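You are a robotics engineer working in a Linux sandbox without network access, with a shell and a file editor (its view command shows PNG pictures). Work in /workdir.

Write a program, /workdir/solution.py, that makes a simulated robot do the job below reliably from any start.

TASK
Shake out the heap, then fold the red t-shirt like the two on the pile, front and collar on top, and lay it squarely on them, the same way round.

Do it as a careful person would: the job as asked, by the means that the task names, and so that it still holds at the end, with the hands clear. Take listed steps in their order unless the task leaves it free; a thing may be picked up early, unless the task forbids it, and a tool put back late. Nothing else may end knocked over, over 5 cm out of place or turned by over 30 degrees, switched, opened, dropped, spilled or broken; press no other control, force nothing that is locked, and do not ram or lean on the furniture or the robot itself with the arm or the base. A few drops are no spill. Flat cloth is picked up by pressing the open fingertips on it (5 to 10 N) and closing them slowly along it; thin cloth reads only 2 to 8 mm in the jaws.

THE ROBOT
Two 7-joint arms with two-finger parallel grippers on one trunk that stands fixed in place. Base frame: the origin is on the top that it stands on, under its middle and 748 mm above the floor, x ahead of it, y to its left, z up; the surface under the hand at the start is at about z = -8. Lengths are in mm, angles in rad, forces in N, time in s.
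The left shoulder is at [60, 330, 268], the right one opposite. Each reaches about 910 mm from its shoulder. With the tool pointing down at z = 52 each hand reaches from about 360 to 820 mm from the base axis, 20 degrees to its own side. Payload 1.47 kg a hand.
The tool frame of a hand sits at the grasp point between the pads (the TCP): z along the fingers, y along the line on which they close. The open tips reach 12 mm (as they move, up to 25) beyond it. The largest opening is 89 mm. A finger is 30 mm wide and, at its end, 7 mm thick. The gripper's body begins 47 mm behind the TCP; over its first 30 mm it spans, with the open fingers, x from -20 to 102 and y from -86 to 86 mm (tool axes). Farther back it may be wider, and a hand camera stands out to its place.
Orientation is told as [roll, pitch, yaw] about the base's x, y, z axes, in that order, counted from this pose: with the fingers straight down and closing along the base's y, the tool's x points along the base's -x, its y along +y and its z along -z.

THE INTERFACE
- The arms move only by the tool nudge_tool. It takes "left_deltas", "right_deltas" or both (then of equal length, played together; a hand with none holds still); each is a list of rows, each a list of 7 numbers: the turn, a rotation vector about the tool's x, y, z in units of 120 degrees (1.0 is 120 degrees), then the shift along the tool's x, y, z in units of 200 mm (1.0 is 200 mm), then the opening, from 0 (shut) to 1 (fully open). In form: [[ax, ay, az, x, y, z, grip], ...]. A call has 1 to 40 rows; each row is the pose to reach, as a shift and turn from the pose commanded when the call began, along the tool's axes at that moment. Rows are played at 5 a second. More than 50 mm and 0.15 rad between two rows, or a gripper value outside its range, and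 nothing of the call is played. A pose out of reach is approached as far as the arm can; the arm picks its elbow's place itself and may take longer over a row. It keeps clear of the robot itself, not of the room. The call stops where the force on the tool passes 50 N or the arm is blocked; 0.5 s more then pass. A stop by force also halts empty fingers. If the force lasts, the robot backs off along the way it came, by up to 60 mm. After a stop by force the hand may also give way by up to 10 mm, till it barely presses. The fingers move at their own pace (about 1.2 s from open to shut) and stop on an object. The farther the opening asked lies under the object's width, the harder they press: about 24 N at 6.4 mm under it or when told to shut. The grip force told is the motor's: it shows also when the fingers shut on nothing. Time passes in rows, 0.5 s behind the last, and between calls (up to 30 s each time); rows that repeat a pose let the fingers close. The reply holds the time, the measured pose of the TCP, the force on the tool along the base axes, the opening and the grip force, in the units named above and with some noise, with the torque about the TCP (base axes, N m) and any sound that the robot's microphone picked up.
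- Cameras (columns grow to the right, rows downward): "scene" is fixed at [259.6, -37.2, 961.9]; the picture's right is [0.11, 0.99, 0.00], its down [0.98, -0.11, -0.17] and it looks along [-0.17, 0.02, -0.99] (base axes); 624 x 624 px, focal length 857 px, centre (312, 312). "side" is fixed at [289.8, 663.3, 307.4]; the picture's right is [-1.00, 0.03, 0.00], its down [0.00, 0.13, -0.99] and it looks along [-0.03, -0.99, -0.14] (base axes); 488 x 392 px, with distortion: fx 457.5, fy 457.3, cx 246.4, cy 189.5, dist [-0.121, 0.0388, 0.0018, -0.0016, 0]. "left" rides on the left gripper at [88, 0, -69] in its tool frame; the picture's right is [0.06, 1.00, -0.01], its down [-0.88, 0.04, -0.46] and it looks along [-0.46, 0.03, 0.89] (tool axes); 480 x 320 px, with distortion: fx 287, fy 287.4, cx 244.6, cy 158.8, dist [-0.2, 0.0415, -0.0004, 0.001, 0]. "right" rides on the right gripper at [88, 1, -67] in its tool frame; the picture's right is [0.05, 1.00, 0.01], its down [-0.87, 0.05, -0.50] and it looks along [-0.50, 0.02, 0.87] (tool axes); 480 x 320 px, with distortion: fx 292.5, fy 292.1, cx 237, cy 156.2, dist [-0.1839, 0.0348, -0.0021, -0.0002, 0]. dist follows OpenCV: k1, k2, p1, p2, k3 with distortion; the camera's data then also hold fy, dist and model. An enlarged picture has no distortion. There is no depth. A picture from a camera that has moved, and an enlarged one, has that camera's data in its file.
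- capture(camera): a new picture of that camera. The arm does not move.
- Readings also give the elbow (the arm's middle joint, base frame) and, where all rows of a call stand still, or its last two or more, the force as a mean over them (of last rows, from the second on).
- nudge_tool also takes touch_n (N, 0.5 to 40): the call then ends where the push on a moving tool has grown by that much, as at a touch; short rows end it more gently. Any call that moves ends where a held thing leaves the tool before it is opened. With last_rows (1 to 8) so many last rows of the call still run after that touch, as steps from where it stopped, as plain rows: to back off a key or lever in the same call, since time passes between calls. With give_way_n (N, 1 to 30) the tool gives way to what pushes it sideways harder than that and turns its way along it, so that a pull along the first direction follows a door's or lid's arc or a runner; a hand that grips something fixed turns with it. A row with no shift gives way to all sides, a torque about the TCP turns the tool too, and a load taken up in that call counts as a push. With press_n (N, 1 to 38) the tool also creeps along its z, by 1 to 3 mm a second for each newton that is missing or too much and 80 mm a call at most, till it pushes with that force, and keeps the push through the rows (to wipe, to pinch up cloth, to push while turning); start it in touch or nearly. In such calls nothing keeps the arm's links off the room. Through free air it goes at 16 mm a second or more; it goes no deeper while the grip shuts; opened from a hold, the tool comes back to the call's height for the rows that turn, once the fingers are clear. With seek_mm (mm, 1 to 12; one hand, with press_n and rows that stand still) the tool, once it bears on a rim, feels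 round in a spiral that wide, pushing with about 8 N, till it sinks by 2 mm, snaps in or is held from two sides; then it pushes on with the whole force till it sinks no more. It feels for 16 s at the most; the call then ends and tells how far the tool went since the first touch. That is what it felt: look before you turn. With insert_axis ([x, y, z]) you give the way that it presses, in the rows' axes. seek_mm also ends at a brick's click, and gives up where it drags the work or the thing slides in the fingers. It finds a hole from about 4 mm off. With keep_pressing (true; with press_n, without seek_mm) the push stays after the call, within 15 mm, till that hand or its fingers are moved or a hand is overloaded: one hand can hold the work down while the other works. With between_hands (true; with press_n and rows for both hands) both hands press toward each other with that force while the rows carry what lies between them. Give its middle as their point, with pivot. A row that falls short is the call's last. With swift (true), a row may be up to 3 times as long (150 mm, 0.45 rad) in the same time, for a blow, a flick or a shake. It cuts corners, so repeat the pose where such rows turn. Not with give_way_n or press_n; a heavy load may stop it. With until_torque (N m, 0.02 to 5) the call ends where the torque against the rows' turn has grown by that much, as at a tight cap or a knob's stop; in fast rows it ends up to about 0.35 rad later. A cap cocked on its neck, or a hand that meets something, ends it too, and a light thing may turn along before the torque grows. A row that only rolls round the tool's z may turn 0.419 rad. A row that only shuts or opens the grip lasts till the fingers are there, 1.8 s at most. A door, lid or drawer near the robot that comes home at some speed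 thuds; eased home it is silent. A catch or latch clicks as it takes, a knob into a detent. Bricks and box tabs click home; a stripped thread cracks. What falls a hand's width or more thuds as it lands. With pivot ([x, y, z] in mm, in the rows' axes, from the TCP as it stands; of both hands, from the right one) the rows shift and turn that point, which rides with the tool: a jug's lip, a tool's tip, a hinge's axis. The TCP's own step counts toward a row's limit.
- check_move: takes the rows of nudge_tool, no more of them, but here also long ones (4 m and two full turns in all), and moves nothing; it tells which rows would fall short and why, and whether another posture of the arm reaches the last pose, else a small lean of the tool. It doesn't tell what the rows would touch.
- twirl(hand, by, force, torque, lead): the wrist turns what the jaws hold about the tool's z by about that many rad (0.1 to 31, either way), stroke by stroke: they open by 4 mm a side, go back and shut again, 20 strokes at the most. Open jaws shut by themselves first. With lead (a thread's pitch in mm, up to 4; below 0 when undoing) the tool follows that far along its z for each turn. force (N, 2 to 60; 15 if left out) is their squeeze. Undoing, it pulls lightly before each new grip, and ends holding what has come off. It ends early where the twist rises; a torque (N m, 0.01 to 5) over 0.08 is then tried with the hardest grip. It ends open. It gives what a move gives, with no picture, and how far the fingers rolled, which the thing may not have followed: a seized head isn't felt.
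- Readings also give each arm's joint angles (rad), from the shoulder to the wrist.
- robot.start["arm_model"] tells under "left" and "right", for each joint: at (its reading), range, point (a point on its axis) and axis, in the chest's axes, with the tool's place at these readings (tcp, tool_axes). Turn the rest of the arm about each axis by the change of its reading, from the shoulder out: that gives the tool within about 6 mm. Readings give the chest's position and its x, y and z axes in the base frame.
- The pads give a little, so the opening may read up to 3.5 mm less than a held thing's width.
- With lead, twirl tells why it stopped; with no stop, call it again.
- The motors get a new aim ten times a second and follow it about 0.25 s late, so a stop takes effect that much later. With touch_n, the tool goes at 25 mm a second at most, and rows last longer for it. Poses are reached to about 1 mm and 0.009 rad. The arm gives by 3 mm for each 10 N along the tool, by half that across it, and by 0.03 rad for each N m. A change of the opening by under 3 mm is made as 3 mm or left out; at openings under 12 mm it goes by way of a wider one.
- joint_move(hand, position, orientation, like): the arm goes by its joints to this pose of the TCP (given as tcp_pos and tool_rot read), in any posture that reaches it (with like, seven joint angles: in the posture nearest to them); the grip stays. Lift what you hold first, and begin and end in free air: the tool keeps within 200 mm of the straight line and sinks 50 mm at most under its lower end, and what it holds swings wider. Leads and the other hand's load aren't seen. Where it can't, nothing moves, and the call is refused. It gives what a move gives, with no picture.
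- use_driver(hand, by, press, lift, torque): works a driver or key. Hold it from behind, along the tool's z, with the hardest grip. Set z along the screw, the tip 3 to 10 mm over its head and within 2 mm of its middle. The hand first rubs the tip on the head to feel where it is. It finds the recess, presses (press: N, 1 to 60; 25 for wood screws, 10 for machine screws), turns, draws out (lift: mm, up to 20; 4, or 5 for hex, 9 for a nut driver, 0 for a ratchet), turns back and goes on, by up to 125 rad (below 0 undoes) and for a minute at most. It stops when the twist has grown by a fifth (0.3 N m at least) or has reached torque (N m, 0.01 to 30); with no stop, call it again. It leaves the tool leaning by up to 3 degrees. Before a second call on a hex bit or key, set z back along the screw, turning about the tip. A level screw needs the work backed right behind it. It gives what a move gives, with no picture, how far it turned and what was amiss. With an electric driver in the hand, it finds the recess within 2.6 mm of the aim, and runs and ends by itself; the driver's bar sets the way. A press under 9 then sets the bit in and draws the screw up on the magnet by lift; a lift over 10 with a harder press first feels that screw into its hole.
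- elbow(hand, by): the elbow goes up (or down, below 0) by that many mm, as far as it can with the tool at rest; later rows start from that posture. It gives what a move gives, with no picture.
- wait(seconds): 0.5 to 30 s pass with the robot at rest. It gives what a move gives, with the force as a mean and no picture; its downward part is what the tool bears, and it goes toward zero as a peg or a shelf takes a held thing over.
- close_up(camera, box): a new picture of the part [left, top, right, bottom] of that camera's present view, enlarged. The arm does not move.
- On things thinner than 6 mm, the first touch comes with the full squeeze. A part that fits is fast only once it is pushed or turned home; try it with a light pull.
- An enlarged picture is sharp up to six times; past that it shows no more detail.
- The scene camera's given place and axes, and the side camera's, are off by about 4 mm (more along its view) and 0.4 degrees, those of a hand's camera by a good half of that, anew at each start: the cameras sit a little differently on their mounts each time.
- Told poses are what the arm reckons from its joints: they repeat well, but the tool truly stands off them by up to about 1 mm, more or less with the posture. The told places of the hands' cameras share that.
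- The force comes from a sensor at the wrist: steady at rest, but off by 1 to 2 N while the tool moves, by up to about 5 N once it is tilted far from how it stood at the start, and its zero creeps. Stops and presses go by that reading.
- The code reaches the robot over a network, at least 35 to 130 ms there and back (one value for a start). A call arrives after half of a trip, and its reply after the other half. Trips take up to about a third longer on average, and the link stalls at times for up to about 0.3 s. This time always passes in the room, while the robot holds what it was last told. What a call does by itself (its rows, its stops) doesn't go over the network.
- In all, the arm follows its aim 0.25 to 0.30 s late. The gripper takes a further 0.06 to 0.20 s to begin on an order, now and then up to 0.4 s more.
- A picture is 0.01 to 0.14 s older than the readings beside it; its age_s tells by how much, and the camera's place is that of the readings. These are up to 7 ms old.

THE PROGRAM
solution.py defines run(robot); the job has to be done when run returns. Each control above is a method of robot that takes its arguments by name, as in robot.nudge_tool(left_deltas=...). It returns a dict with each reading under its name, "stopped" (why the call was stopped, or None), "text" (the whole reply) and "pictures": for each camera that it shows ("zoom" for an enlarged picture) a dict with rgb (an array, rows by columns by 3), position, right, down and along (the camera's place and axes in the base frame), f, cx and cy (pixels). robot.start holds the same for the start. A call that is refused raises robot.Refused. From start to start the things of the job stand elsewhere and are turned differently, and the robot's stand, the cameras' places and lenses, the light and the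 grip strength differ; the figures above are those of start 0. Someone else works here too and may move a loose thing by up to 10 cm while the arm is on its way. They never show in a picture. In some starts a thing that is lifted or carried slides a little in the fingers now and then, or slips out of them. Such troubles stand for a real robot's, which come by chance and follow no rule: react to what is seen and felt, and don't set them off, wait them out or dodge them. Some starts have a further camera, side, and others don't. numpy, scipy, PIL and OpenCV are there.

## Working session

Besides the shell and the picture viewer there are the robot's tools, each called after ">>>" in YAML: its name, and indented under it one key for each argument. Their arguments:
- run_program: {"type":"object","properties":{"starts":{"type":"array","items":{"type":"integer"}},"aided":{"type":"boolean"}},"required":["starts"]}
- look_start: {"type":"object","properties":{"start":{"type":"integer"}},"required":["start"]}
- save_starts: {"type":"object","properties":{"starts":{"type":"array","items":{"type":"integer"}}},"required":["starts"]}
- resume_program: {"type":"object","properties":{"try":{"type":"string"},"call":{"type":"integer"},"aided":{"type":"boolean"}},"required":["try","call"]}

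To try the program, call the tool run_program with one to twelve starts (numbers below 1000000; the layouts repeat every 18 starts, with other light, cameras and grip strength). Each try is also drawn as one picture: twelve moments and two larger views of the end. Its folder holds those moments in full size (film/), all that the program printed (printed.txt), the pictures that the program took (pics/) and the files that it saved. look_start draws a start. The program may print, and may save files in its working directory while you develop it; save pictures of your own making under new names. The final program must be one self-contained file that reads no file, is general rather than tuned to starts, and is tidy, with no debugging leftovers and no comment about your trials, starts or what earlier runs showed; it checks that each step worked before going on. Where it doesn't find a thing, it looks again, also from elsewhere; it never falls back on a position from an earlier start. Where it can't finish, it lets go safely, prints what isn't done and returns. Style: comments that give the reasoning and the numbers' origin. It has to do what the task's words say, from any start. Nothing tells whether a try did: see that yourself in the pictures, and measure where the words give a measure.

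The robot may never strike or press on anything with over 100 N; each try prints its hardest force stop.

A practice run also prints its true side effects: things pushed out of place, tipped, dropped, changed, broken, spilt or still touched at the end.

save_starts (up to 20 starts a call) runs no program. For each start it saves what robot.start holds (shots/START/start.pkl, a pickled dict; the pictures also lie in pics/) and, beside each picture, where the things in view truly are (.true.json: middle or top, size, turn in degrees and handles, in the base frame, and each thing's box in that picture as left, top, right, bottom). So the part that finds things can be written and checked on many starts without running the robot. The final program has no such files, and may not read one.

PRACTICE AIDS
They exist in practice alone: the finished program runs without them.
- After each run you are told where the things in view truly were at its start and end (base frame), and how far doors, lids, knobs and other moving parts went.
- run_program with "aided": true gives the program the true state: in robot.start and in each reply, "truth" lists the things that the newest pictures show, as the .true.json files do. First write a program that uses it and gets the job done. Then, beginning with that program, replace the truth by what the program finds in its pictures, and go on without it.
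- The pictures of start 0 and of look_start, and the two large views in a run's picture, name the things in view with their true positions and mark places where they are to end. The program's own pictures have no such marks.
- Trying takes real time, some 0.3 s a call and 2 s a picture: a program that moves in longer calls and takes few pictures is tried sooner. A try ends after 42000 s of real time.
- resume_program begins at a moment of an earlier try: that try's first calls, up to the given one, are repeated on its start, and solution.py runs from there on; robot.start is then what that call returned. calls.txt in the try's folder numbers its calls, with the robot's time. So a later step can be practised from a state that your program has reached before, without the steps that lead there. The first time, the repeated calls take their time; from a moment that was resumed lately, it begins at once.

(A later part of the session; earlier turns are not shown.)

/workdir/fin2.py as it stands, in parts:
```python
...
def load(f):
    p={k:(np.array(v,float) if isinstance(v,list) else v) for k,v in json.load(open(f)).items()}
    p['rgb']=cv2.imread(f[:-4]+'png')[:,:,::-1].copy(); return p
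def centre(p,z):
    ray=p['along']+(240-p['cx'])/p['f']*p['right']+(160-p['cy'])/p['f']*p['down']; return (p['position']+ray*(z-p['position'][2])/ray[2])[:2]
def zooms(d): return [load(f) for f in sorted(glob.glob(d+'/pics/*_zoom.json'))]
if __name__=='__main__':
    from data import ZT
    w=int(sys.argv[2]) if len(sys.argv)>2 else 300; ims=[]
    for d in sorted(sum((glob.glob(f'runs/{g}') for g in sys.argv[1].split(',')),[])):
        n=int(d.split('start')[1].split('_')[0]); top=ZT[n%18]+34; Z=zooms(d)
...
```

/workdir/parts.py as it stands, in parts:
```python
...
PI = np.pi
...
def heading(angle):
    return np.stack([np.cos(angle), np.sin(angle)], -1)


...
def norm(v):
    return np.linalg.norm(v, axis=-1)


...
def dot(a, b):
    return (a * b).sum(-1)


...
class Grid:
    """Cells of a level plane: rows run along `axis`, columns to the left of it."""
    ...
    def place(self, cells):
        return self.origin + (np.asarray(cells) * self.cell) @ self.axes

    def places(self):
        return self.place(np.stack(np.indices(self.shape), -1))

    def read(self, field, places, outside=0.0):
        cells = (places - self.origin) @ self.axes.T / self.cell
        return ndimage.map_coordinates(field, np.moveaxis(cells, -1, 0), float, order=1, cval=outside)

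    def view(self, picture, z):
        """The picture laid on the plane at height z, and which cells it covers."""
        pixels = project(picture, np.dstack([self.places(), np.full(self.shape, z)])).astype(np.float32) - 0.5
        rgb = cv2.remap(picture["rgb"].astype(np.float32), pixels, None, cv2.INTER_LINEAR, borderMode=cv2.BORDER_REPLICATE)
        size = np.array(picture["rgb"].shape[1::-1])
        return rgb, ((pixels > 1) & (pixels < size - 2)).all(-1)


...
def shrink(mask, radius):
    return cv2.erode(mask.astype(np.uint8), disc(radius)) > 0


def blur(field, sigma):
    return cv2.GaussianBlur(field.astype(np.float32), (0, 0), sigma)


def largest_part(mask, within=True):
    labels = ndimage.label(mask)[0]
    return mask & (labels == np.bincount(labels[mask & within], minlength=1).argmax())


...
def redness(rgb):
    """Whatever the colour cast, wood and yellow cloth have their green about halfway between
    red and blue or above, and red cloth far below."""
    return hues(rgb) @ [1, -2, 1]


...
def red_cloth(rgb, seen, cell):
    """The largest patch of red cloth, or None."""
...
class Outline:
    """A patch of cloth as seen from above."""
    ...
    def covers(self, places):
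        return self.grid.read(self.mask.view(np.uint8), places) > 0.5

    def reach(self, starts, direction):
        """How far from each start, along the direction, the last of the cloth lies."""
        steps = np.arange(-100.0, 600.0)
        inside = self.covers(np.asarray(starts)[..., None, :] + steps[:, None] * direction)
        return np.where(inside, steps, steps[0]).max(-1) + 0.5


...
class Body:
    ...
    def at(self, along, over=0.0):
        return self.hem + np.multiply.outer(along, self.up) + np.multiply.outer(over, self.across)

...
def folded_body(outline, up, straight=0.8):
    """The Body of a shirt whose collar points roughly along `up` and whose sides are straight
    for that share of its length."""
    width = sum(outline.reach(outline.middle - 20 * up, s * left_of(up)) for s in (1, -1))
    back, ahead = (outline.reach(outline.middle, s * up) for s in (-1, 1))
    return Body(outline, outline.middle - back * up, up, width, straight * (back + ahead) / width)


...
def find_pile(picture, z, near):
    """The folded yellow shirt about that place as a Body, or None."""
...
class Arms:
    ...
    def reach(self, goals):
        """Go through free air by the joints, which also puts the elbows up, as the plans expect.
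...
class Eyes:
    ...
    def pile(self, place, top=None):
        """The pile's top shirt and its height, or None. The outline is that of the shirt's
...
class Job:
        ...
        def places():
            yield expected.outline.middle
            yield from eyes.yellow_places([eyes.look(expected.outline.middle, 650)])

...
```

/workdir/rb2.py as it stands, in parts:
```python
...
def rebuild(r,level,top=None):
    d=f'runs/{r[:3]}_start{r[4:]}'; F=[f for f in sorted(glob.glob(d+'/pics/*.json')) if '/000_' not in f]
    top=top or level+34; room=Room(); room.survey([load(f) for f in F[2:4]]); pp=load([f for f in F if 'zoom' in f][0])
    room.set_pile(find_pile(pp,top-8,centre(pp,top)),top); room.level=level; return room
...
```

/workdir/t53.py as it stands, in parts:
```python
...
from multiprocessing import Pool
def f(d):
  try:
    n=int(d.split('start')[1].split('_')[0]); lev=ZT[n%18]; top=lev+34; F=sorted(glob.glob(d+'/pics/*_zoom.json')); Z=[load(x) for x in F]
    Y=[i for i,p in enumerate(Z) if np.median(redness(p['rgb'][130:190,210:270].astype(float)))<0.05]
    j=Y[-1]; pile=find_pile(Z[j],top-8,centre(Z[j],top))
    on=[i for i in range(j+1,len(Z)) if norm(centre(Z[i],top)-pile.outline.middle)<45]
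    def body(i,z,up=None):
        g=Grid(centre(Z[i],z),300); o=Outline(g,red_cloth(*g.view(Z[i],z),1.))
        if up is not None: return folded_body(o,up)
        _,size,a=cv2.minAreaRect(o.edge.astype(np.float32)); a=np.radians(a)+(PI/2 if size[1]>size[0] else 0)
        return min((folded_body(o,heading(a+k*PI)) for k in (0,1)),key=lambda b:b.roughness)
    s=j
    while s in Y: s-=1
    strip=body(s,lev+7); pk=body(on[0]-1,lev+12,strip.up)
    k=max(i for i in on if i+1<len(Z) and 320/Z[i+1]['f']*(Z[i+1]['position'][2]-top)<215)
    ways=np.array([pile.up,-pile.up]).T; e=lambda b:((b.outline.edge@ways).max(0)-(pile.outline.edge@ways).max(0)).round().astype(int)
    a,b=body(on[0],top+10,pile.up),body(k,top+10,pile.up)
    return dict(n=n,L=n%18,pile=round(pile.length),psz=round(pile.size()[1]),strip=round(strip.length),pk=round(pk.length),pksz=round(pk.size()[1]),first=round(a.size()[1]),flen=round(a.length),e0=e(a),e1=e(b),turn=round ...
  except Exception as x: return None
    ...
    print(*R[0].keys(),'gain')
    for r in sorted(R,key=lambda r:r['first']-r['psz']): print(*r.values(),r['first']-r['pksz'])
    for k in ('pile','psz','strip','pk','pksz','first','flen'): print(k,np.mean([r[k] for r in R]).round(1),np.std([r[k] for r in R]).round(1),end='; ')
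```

View /workdir/tmp/a.png

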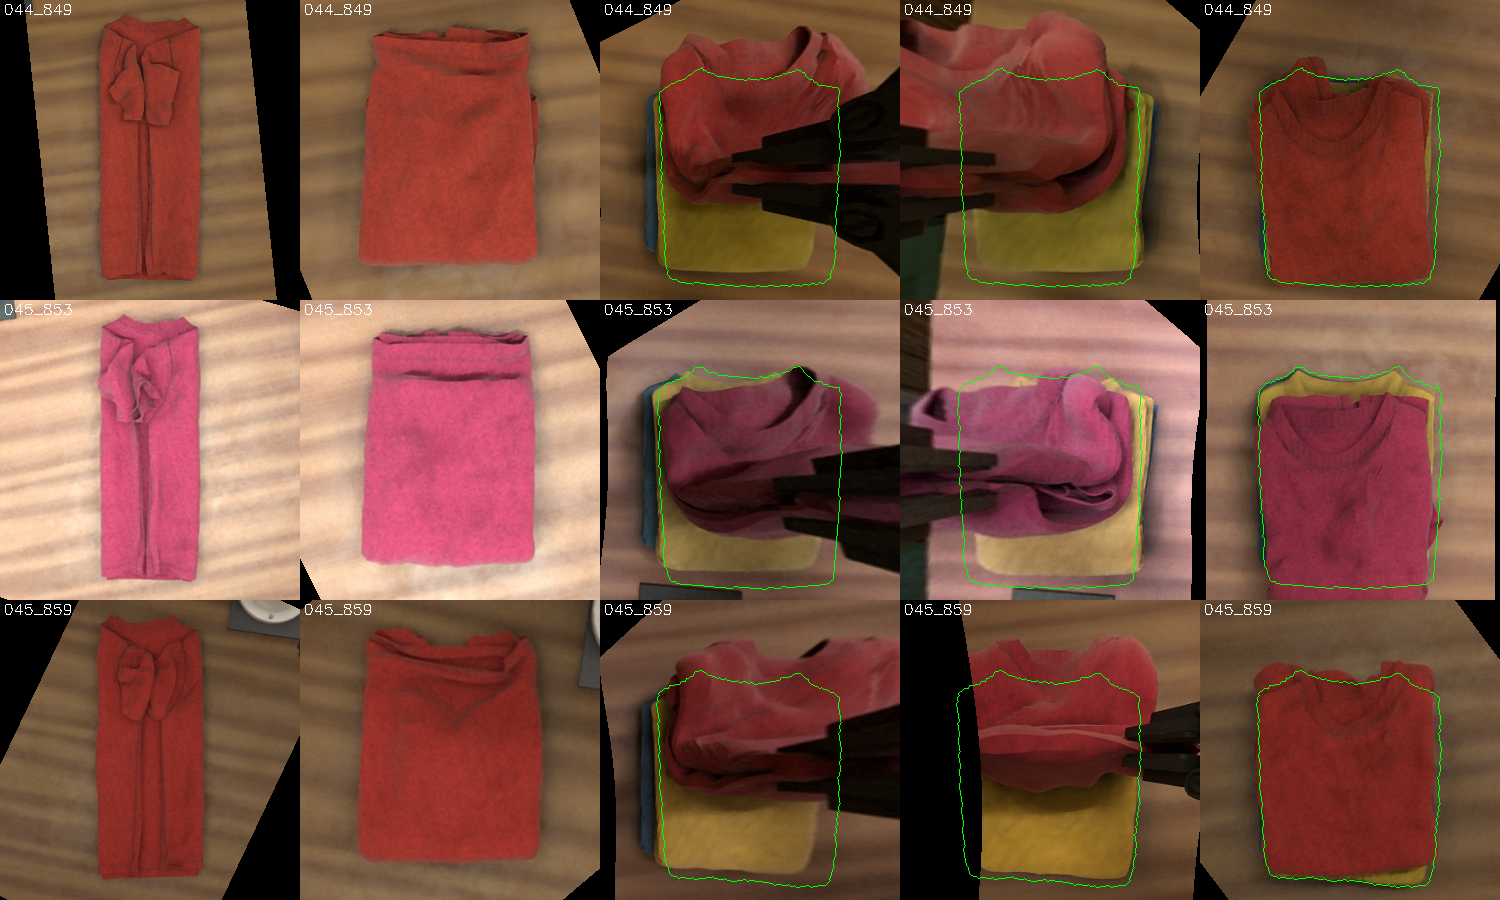

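```bash
cd /workdir; python3 - <<'E'
s=open('t53.py').read()
s=s.replace("def f(d):","""def depth(picture,z,body):
    grid = Grid(body.at(body.length), 130, axis=body.up)
    cloth = shrink(body.outline.covers(grid.places()), 3)
    light = np.log(grid.view(picture, z)[0].sum(-1) + 20) * cloth
    wide, narrow = (blur(light, sigma) / (blur(cloth, sigma) + 1e-6) * cloth for sigma in (3, 1.3))
    darkness = np.tanh((wide - narrow) / (3 * np.median(np.append(abs(wide - narrow)[cloth], 1))))
    arc = heading(np.linspace(PI - 1.1, PI + 1.1, 48))
    shapes = np.array(list(itertools.product(range(-51, 16, 2), range(-45, 46, 3), (44, 52, 60), (46, 54, 62))))
    scores = grid.read(darkness, grid.place(130 + shapes[:, None, :2] + shapes[:, None, 2:] * arc)).mean(1)
    s=shapes[scores.argmax()]; return round(((body.outline.edge-body.hem)@body.up).max()-body.length-s[0]+s[3])
def f(d):""")
s=s.replace("turn=round","dp=depth(Z[j],top-8,pile),dr=depth(Z[k+1],top+10,b),turn=round")
s=s.replace("key=lambda r:r['first']-r['psz']","key=lambda r:r['pksz']-r['psz']")
open('t79.py','w').write(s)
E
OMP_NUM_THREADS=1 timeout 560 python3 t79.py '042_*,043_*,044_*,045_*'
```

```text
n L pile psz strip pk pksz first flen e0 e1 dp dr turn gain
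857 11 226 227 434 212 214 242 230 [6 9] [6 8] 76 48 -93 28
852 6 218 222 432 216 218 228 226 [17 -9] [16 -8] 66 68 -136 10
837 9 216 220 428 214 218 226 224 [7 1] [6 1] 65 70 -50 8
855 9 218 222 420 218 220 220 212 [-11   8] [-11   8] 65 49 -41 0
780 6 220 222 432 222 223 238 224 [11  6] [10  6] 67 61 -152 15
783 9 220 223 430 212 224 243 240 [ 6 19] [10 14] 64 41 -42 19
801 9 218 222 432 222 224 219 212 [-6  8] [-6  7] 65 62 -42 -5
803 11 224 224 438 224 226 223 220 [-11   6] [-11   6] 76 40 -94 -3
821 11 226 226 438 228 228 216 206 [-11  -1] [-6 -5] 76 41 -94 -12
778 4 218 221 438 220 224 231 228 [-8 19] [-11  16] 65 39 -3 7
785 11 224 225 438 226 228 220 218 [-3 -3] [-4 -4] 74 41 -94 -8
819 9 218 220 434 220 223 240 236 [19  2] [19  3] 64 48 -55 17
850 4 216 220 436 218 223 212 210 [ 1 -9] [ 1 -9] 65 31 -6 -11
798 6 218 220 436 222 224 223 210 [1 8] [1 8] 64 70 -133 -1
776 2 218 220 430 224 226 219 212 [-7  3] [-7  3] 64 37 20 -7
820 10 214 216 430 220 222 231 224 [8 7] [7 7] 63 66 -81 9
839 11 226 226 434 226 232 226 220 [-14  14] [-14  11] 76 47 -94 -6
854 8 216 219 434 220 225 217 212 [-2  5] [-3  5] 64 42 -67 -8
781 7 218 220 438 226 227 223 220 [-4  8] [-4  7] 66 35 14 -4
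851 5 218 220 434 226 228 219 214 [-6  2] [ 1 -4] 64 41 -23 -9
775 1 218 221 438 230 230 232 222 [ 0 12] [1 7] 64 37 0 2
777 3 218 222 432 228 232 218 216 [ 5 -8] [ 6 -9] 65 63 -161 -14
816 6 216 220 436 228 230 211 204 [ 11 -11] [ 11 -11] 64 71 -151 -19
774 0 216 220 440 228 231 234 216 [10 -2] [ 8 -2] 65 47 22 3
784 10 214 217 436 222 228 231 222 [4 9] [4 8] 64 73 -85 3
853 7 222 224 442 234 235 220 218 [-26  24] [-26  23] 65 45 15 -15
856 10 216 219 232 228 230 223 216 [-9 13] [-6  6] 64 40 -105 -7
860 14 216 219 436 228 231 220 218 [-9 11] [-7  6] 63 46 9 -11
861 15 218 221 438 228 233 229 222 [0 9] [0 9] 64 44 -29 -4
787 13 210 218 434 228 231 218 210 [ 7 -4] [ 8 -4] 72 66 -20 -13
858 12 218 221 436 230 234 219 212 [ 9 -6] [ 8 -6] 65 46 26 -15
802 10 212 216 438 228 231 230 218 [14  0] [14  0] 65 47 -87 -1
859 13 212 218 438 230 233 219 212 [ 10 -10] [ 10 -11] 64 55 -15 -14
849 3 218 219 444 236 239 235 232 [13  1] [12  1] 63 103 17 -4
838 10 216 220 436 232 243 224 220 [-6 10] [-6  6] 72 49 92 -19
779 5 218 220 432 246 255 221 216 [-9 14] [-5  7] 63 40 -20 -34
pile 218.0 3.7; psz 220.8 2.6; strip 429.3 33.6; pk 225.0 6.7; pksz 228.4 7.3; first 225.0 8.0; flen 218.7 7.9; 
```

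```bash
cd /workdir; cat > t80.py <<'E'
# collar end in the half-laid pictures vs final edges
from fin2 import *; from data import ZT; import pickle,os
from multiprocessing import Pool
def f(d):
  try:
    n=int(d.split('start')[1].split('_')[0]); lev=ZT[n%18]; top=lev+34; A=sorted(glob.glob(d+'/pics/*.json')); F=[a for a in A if 'zoom' in a]; Z=[load(x) for x in F]
    Y=[i for i,p in enumerate(Z) if np.median(redness(p['rgb'][130:190,210:270].astype(float)))<0.05]
    j=Y[-1]; pile=find_pile(Z[j],top-8,centre(Z[j],top))
    i=[i for i in range(j+1,len(Z)) if norm(centre(Z[i],top)-pile.outline.middle)<45][0]
    g=Grid(centre(Z[i],top),300); b=folded_body(Outline(g,red_cloth(*g.view(Z[i],top+10),1.)),pile.up)
    ways=np.array([pile.up,-pile.up]).T; e=((b.outline.edge@ways).max(0)-(pile.outline.edge@ways).max(0))
    H=[p for p in map(load,A[A.index(F[i])-5:A.index(F[i])]) if p['position'][2]<300][-2:]
    out=[]
    for p in H:
        grid=Grid(pile.at(pile.length-5),(80,160),axis=pile.up); rgb,seen=grid.view(p,top+45); red=redness(blur(rgb,1))*seen
        mask=largest_part(red>max(.11,.42*np.percentile(red,90))); st=pile.at(pile.length-60,np.arange(-55.,56,5)); r=Outline(grid,mask).reach(st,pile.up)
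        out+=[np.median(r)-60,grid.read(1.*seen,st+(r[:,None]+4)*pile.up).mean(),dot(p['position'][:2]-pile.at(pile.length),pile.up)]
    return [n,n%18,*e,dot(b.outline.middle-pile.outline.middle,pile.up),*out]
  except Exception as x: return None
if __name__=='__main__':
    R=np.array([r for r in Pool(2).map(f,sorted(sum((glob.glob(f'runs/{g}') for g in sys.argv[1].split(',')),[]))) if r]); np.save('tmp/t80.npy',R)
    np.set_printoptions(precision=1,suppress=True,linewidth=150); m=(R[:,5]+R[:,8])/2; o=np.argsort(m); print(len(R)); print(R[o[:9]]); print(R[o[-6:]])
    for k in (2,3,4): c=np.polyfit(m,R[:,k],1); print(k,R[:,k].mean().round(1),R[:,k].std().round(1),'fit',c.round(2).tolist(),'resid',(R[:,k]-np.polyval(c,m)).std().round(1))
    print(m.mean(),m.std())
E
OMP_NUM_THREADS=1 timeout 560 python3 t80.py '039_*,04[0-5]_*'
```

```text
69
[[ 759.     3.   -11.8   20.4  -16.   -31.5    0.9 -106.9  -29.5    1.  -106.1]
 [ 853.     7.   -26.2   23.7  -21.6  -25.5    1.   -81.5  -34.5    1.  -100.6]
 [ 821.    11.   -10.6   -0.6   -5.3  -23.5    1.   -82.7  -34.5    1.  -112. ]
 [ 856.    10.    -9.3   13.   -10.9  -24.5    1.   -77.9  -28.5    1.  -102.3]
 [ 757.     1.    -8.4   15.5  -11.1  -23.5    1.  -107.1  -26.5    1.  -106.2]
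 [ 720.     0.    -6.6   15.6  -11.8  -14.5    0.5  -49.7  -35.5    0.9 -135. ]
 [ 860.    14.    -8.9   10.8   -9.8  -20.5    1.   -46.2  -28.5    1.  -112.4]
 [ 779.     5.    -8.6   13.8  -12.4  -28.5    1.  -108.4  -18.5    1.  -105.4]
 [ 861.    15.    -0.8    8.7   -5.2  -20.5    1.   -92.6  -25.5    1.  -120.7]]
[[ 704.     2.    11.1   -6.9    9.6   -6.5    1.  -105.1    4.5    1.  -109. ]
 [ 774.     0.    10.5   -1.3    5.7   -5.5    0.6  -81.2    4.5    1.  -119.5]
 [ 858.    12.     9.3   -5.2    6.1    0.5    1.   -77.1   -1.5    1.  -124.1]
 [ 859.    13.    10.6  -10.1    9.9   -1.5    1.  -118.     2.5    1.  -132.9]
 [ 802.    10.    13.8   -0.3    4.2   -4.5    0.   -49.    13.5    1.  -118.3]
 [ 849.     3.    12.4    0.9    0.6    5.5    1.  -105.6   13.5    1.  -100.1]]
2 2.1 9.7 fit [0.85, 13.46] resid 6.6
3 5.3 8.6 fit [-0.61, -2.82] resid 6.9
4 -2.1 7.7 fit [0.66, 6.71] resid 5.5
-13.318840579710145 8.336653402900495
```

```bash
cd /workdir && cmp solution.py tmp/solution_044.py && echo same && wc -l solution.py && python3 -c "import ast;ast.parse(open('solution.py').read());print('ok')" && grep -nE "open\(|PAR|\bsay\(|truth|imwrite|pickle|np\.load|np\.save" solution.py | head; ls -d tries/04[45]* 2>/dev/null | head -20; ls
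```

```text
same
2270 solution.py
ok
611:PARKED = {hand: resting(hand, 0.75 * SIDE[hand]) for hand in HANDS}     # out of the other's view
1596:        self.arms.reach({hand: views[hand].poses[0], OTHER[hand]: PARKED[OTHER[hand]]})
1741:            arms.reach({hand: shifted(pose, up=130), OTHER[hand]: PARKED[OTHER[hand]]})
1842:            self.arms.reach(stand_off({hand: poses[0], OTHER[hand]: PARKED[OTHER[hand]]}, room, 150))
__pycache__
an1.py
an2.py
an3.py
an4.py
an9.py
build.sh
cal.py
collect.py
data.py
dev1.py
devlog.py
e1.py
e2.py
e3.py
e4.py
e5.py
e6.py
e7.py
ed.py
fake.py
fake2.py
fin.py
fin2.py
fk.py
geo.py
half.py
hv.py
lg.sh
lib0.py
mk.sh
mont.py
ovw.py
p.py
p1.py
p2.py
p3.py
p4.py
p5.py
p6.py
p7.py
parts.py
pics
pv.py
rb.py
rb2.py
rooms.py
runs
scr.py
shots
show.py
sl.py
sl2.py
sl3.py
solution.py
sq.py
sqv.py
src
st.py
start0
t1.py
t10.py
t11.py
t12.py
t13.py
t14.py
t15.py
t16.py
t17.py
t18.py
t19.py
t2.py
t20.py
t21.py
t22.py
t23.py
t24.py
t25.py
t26.py
t27.py
t27b.py
t28.py
t29.py
t3.py
t30.py
t31.py
t32.py
t33.py
t34.py
t35.py
t36.py
t37.py
t38.py
t39.py
t4.py
t40.py
t41.py
t42.py
t42b.py
t43.py
t44.py
t5.py
t50.py
t51.py
t52.py
t53.py
t54.py
t55.py
t56.py
t6.py
t60.py
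t61.py
t62.py
t63.py
t64.py
t65.py
t66.py
t67.py
t68.py
t69.py
t7.py
t70.py
t71.py
t72.py
t73.py
t74.py
t75.py
t76.py
t77.py
t78.py
t79.py
t8.py
t80.py
t9.py
tmp
tr.py
tr2.py
var.py
var2.py
```

```bash
cd /workdir && cmp solution.py tmp/solution_044.py && echo same && OMP_NUM_THREADS=1 timeout 500 python3 fin2.py '045_*' 280 4 2>&1 | tail -40; for d in runs/044_* runs/045_*; do echo "== $d"; tail -n 3 $d/printed.txt; done
```

```text
same
850 edges [ 1. -9.  2. -3.] size [-1. -8.] turn -0.0 out 6
851 edges [ 0. -4. -1. -5.] size [-11.  -3.] turn 3.0 out 4
852 edges [17. -9.  3.  1.] size [5. 7.] turn 1.0 out 3
853 edges [-26.  23.   3.   1.] size [ 1. -4.] turn 2.0 out 15
854 edges [-3.  5. 10. -2.] size [-4. -2.] turn 6.0 out 2
855 edges [-11.   8.   4.  -5.] size [-1. -2.] turn 0.0 out 6
856 edges [-6.  5.  2. -9.] size [-8. -1.] turn 0.0 out 3
857 edges [ 6.  8.  6. -7.] size [-1. 14.] turn -0.0 out 8
858 edges [ 8. -5.  4. -3.] size [ 4. -1.] turn 3.0 out 5
859 edges [ 11. -11.   2.  -3.] size [-2.  1.] turn 2.0 out 5
860 edges [-7.  6.  7. -6.] size [-1. -2.] turn -1.0 out 3
861 edges [-0.  9.  5.  4.] size [ 9. 12.] turn -3.0 out 4
== runs/044_start849
The red shirt lies folded on the pile.
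== runs/045_start850
The red shirt lies folded on the pile.
== runs/045_start851
The red shirt lies folded on the pile.
== runs/045_start852
The red shirt lies folded on the pile.
== runs/045_start853
Starting over: the shirt's edges are not on the pile's.
Setback: the arms cannot do that where the shirt lies.
The job is not done: the shirt's edges are not on the pile's.
== runs/045_start854
The red shirt lies folded on the pile.
== runs/045_start855
The red shirt lies folded on the pile.
== runs/045_start856
Trying again: something lies under a finger.
The red shirt lies folded on the pile.
== runs/045_start857
The red shirt lies folded on the pile.
== runs/045_start858
The red shirt lies folded on the pile.
== runs/045_start859
The red shirt lies folded on the pile.
== runs/045_start860
The red shirt lies folded on the pile.
== runs/045_start861
The red shirt lies folded on the pile.
```

View /workdir/tmp/a.png

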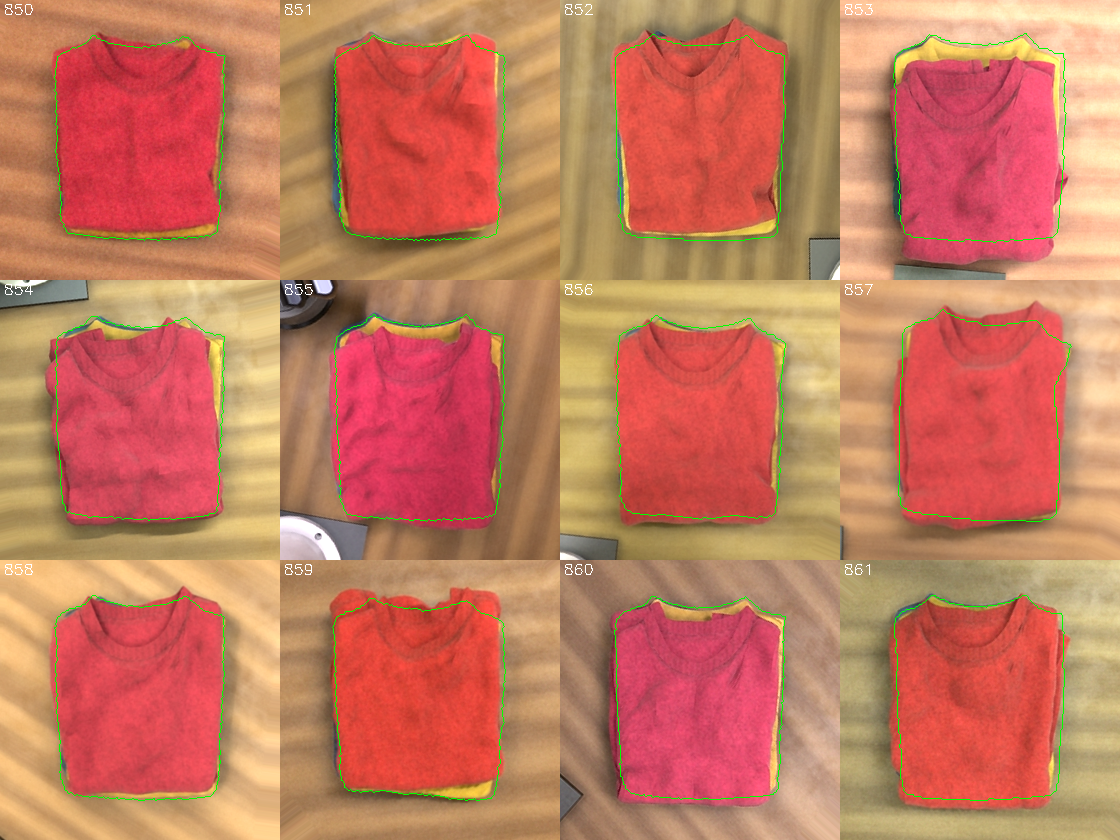

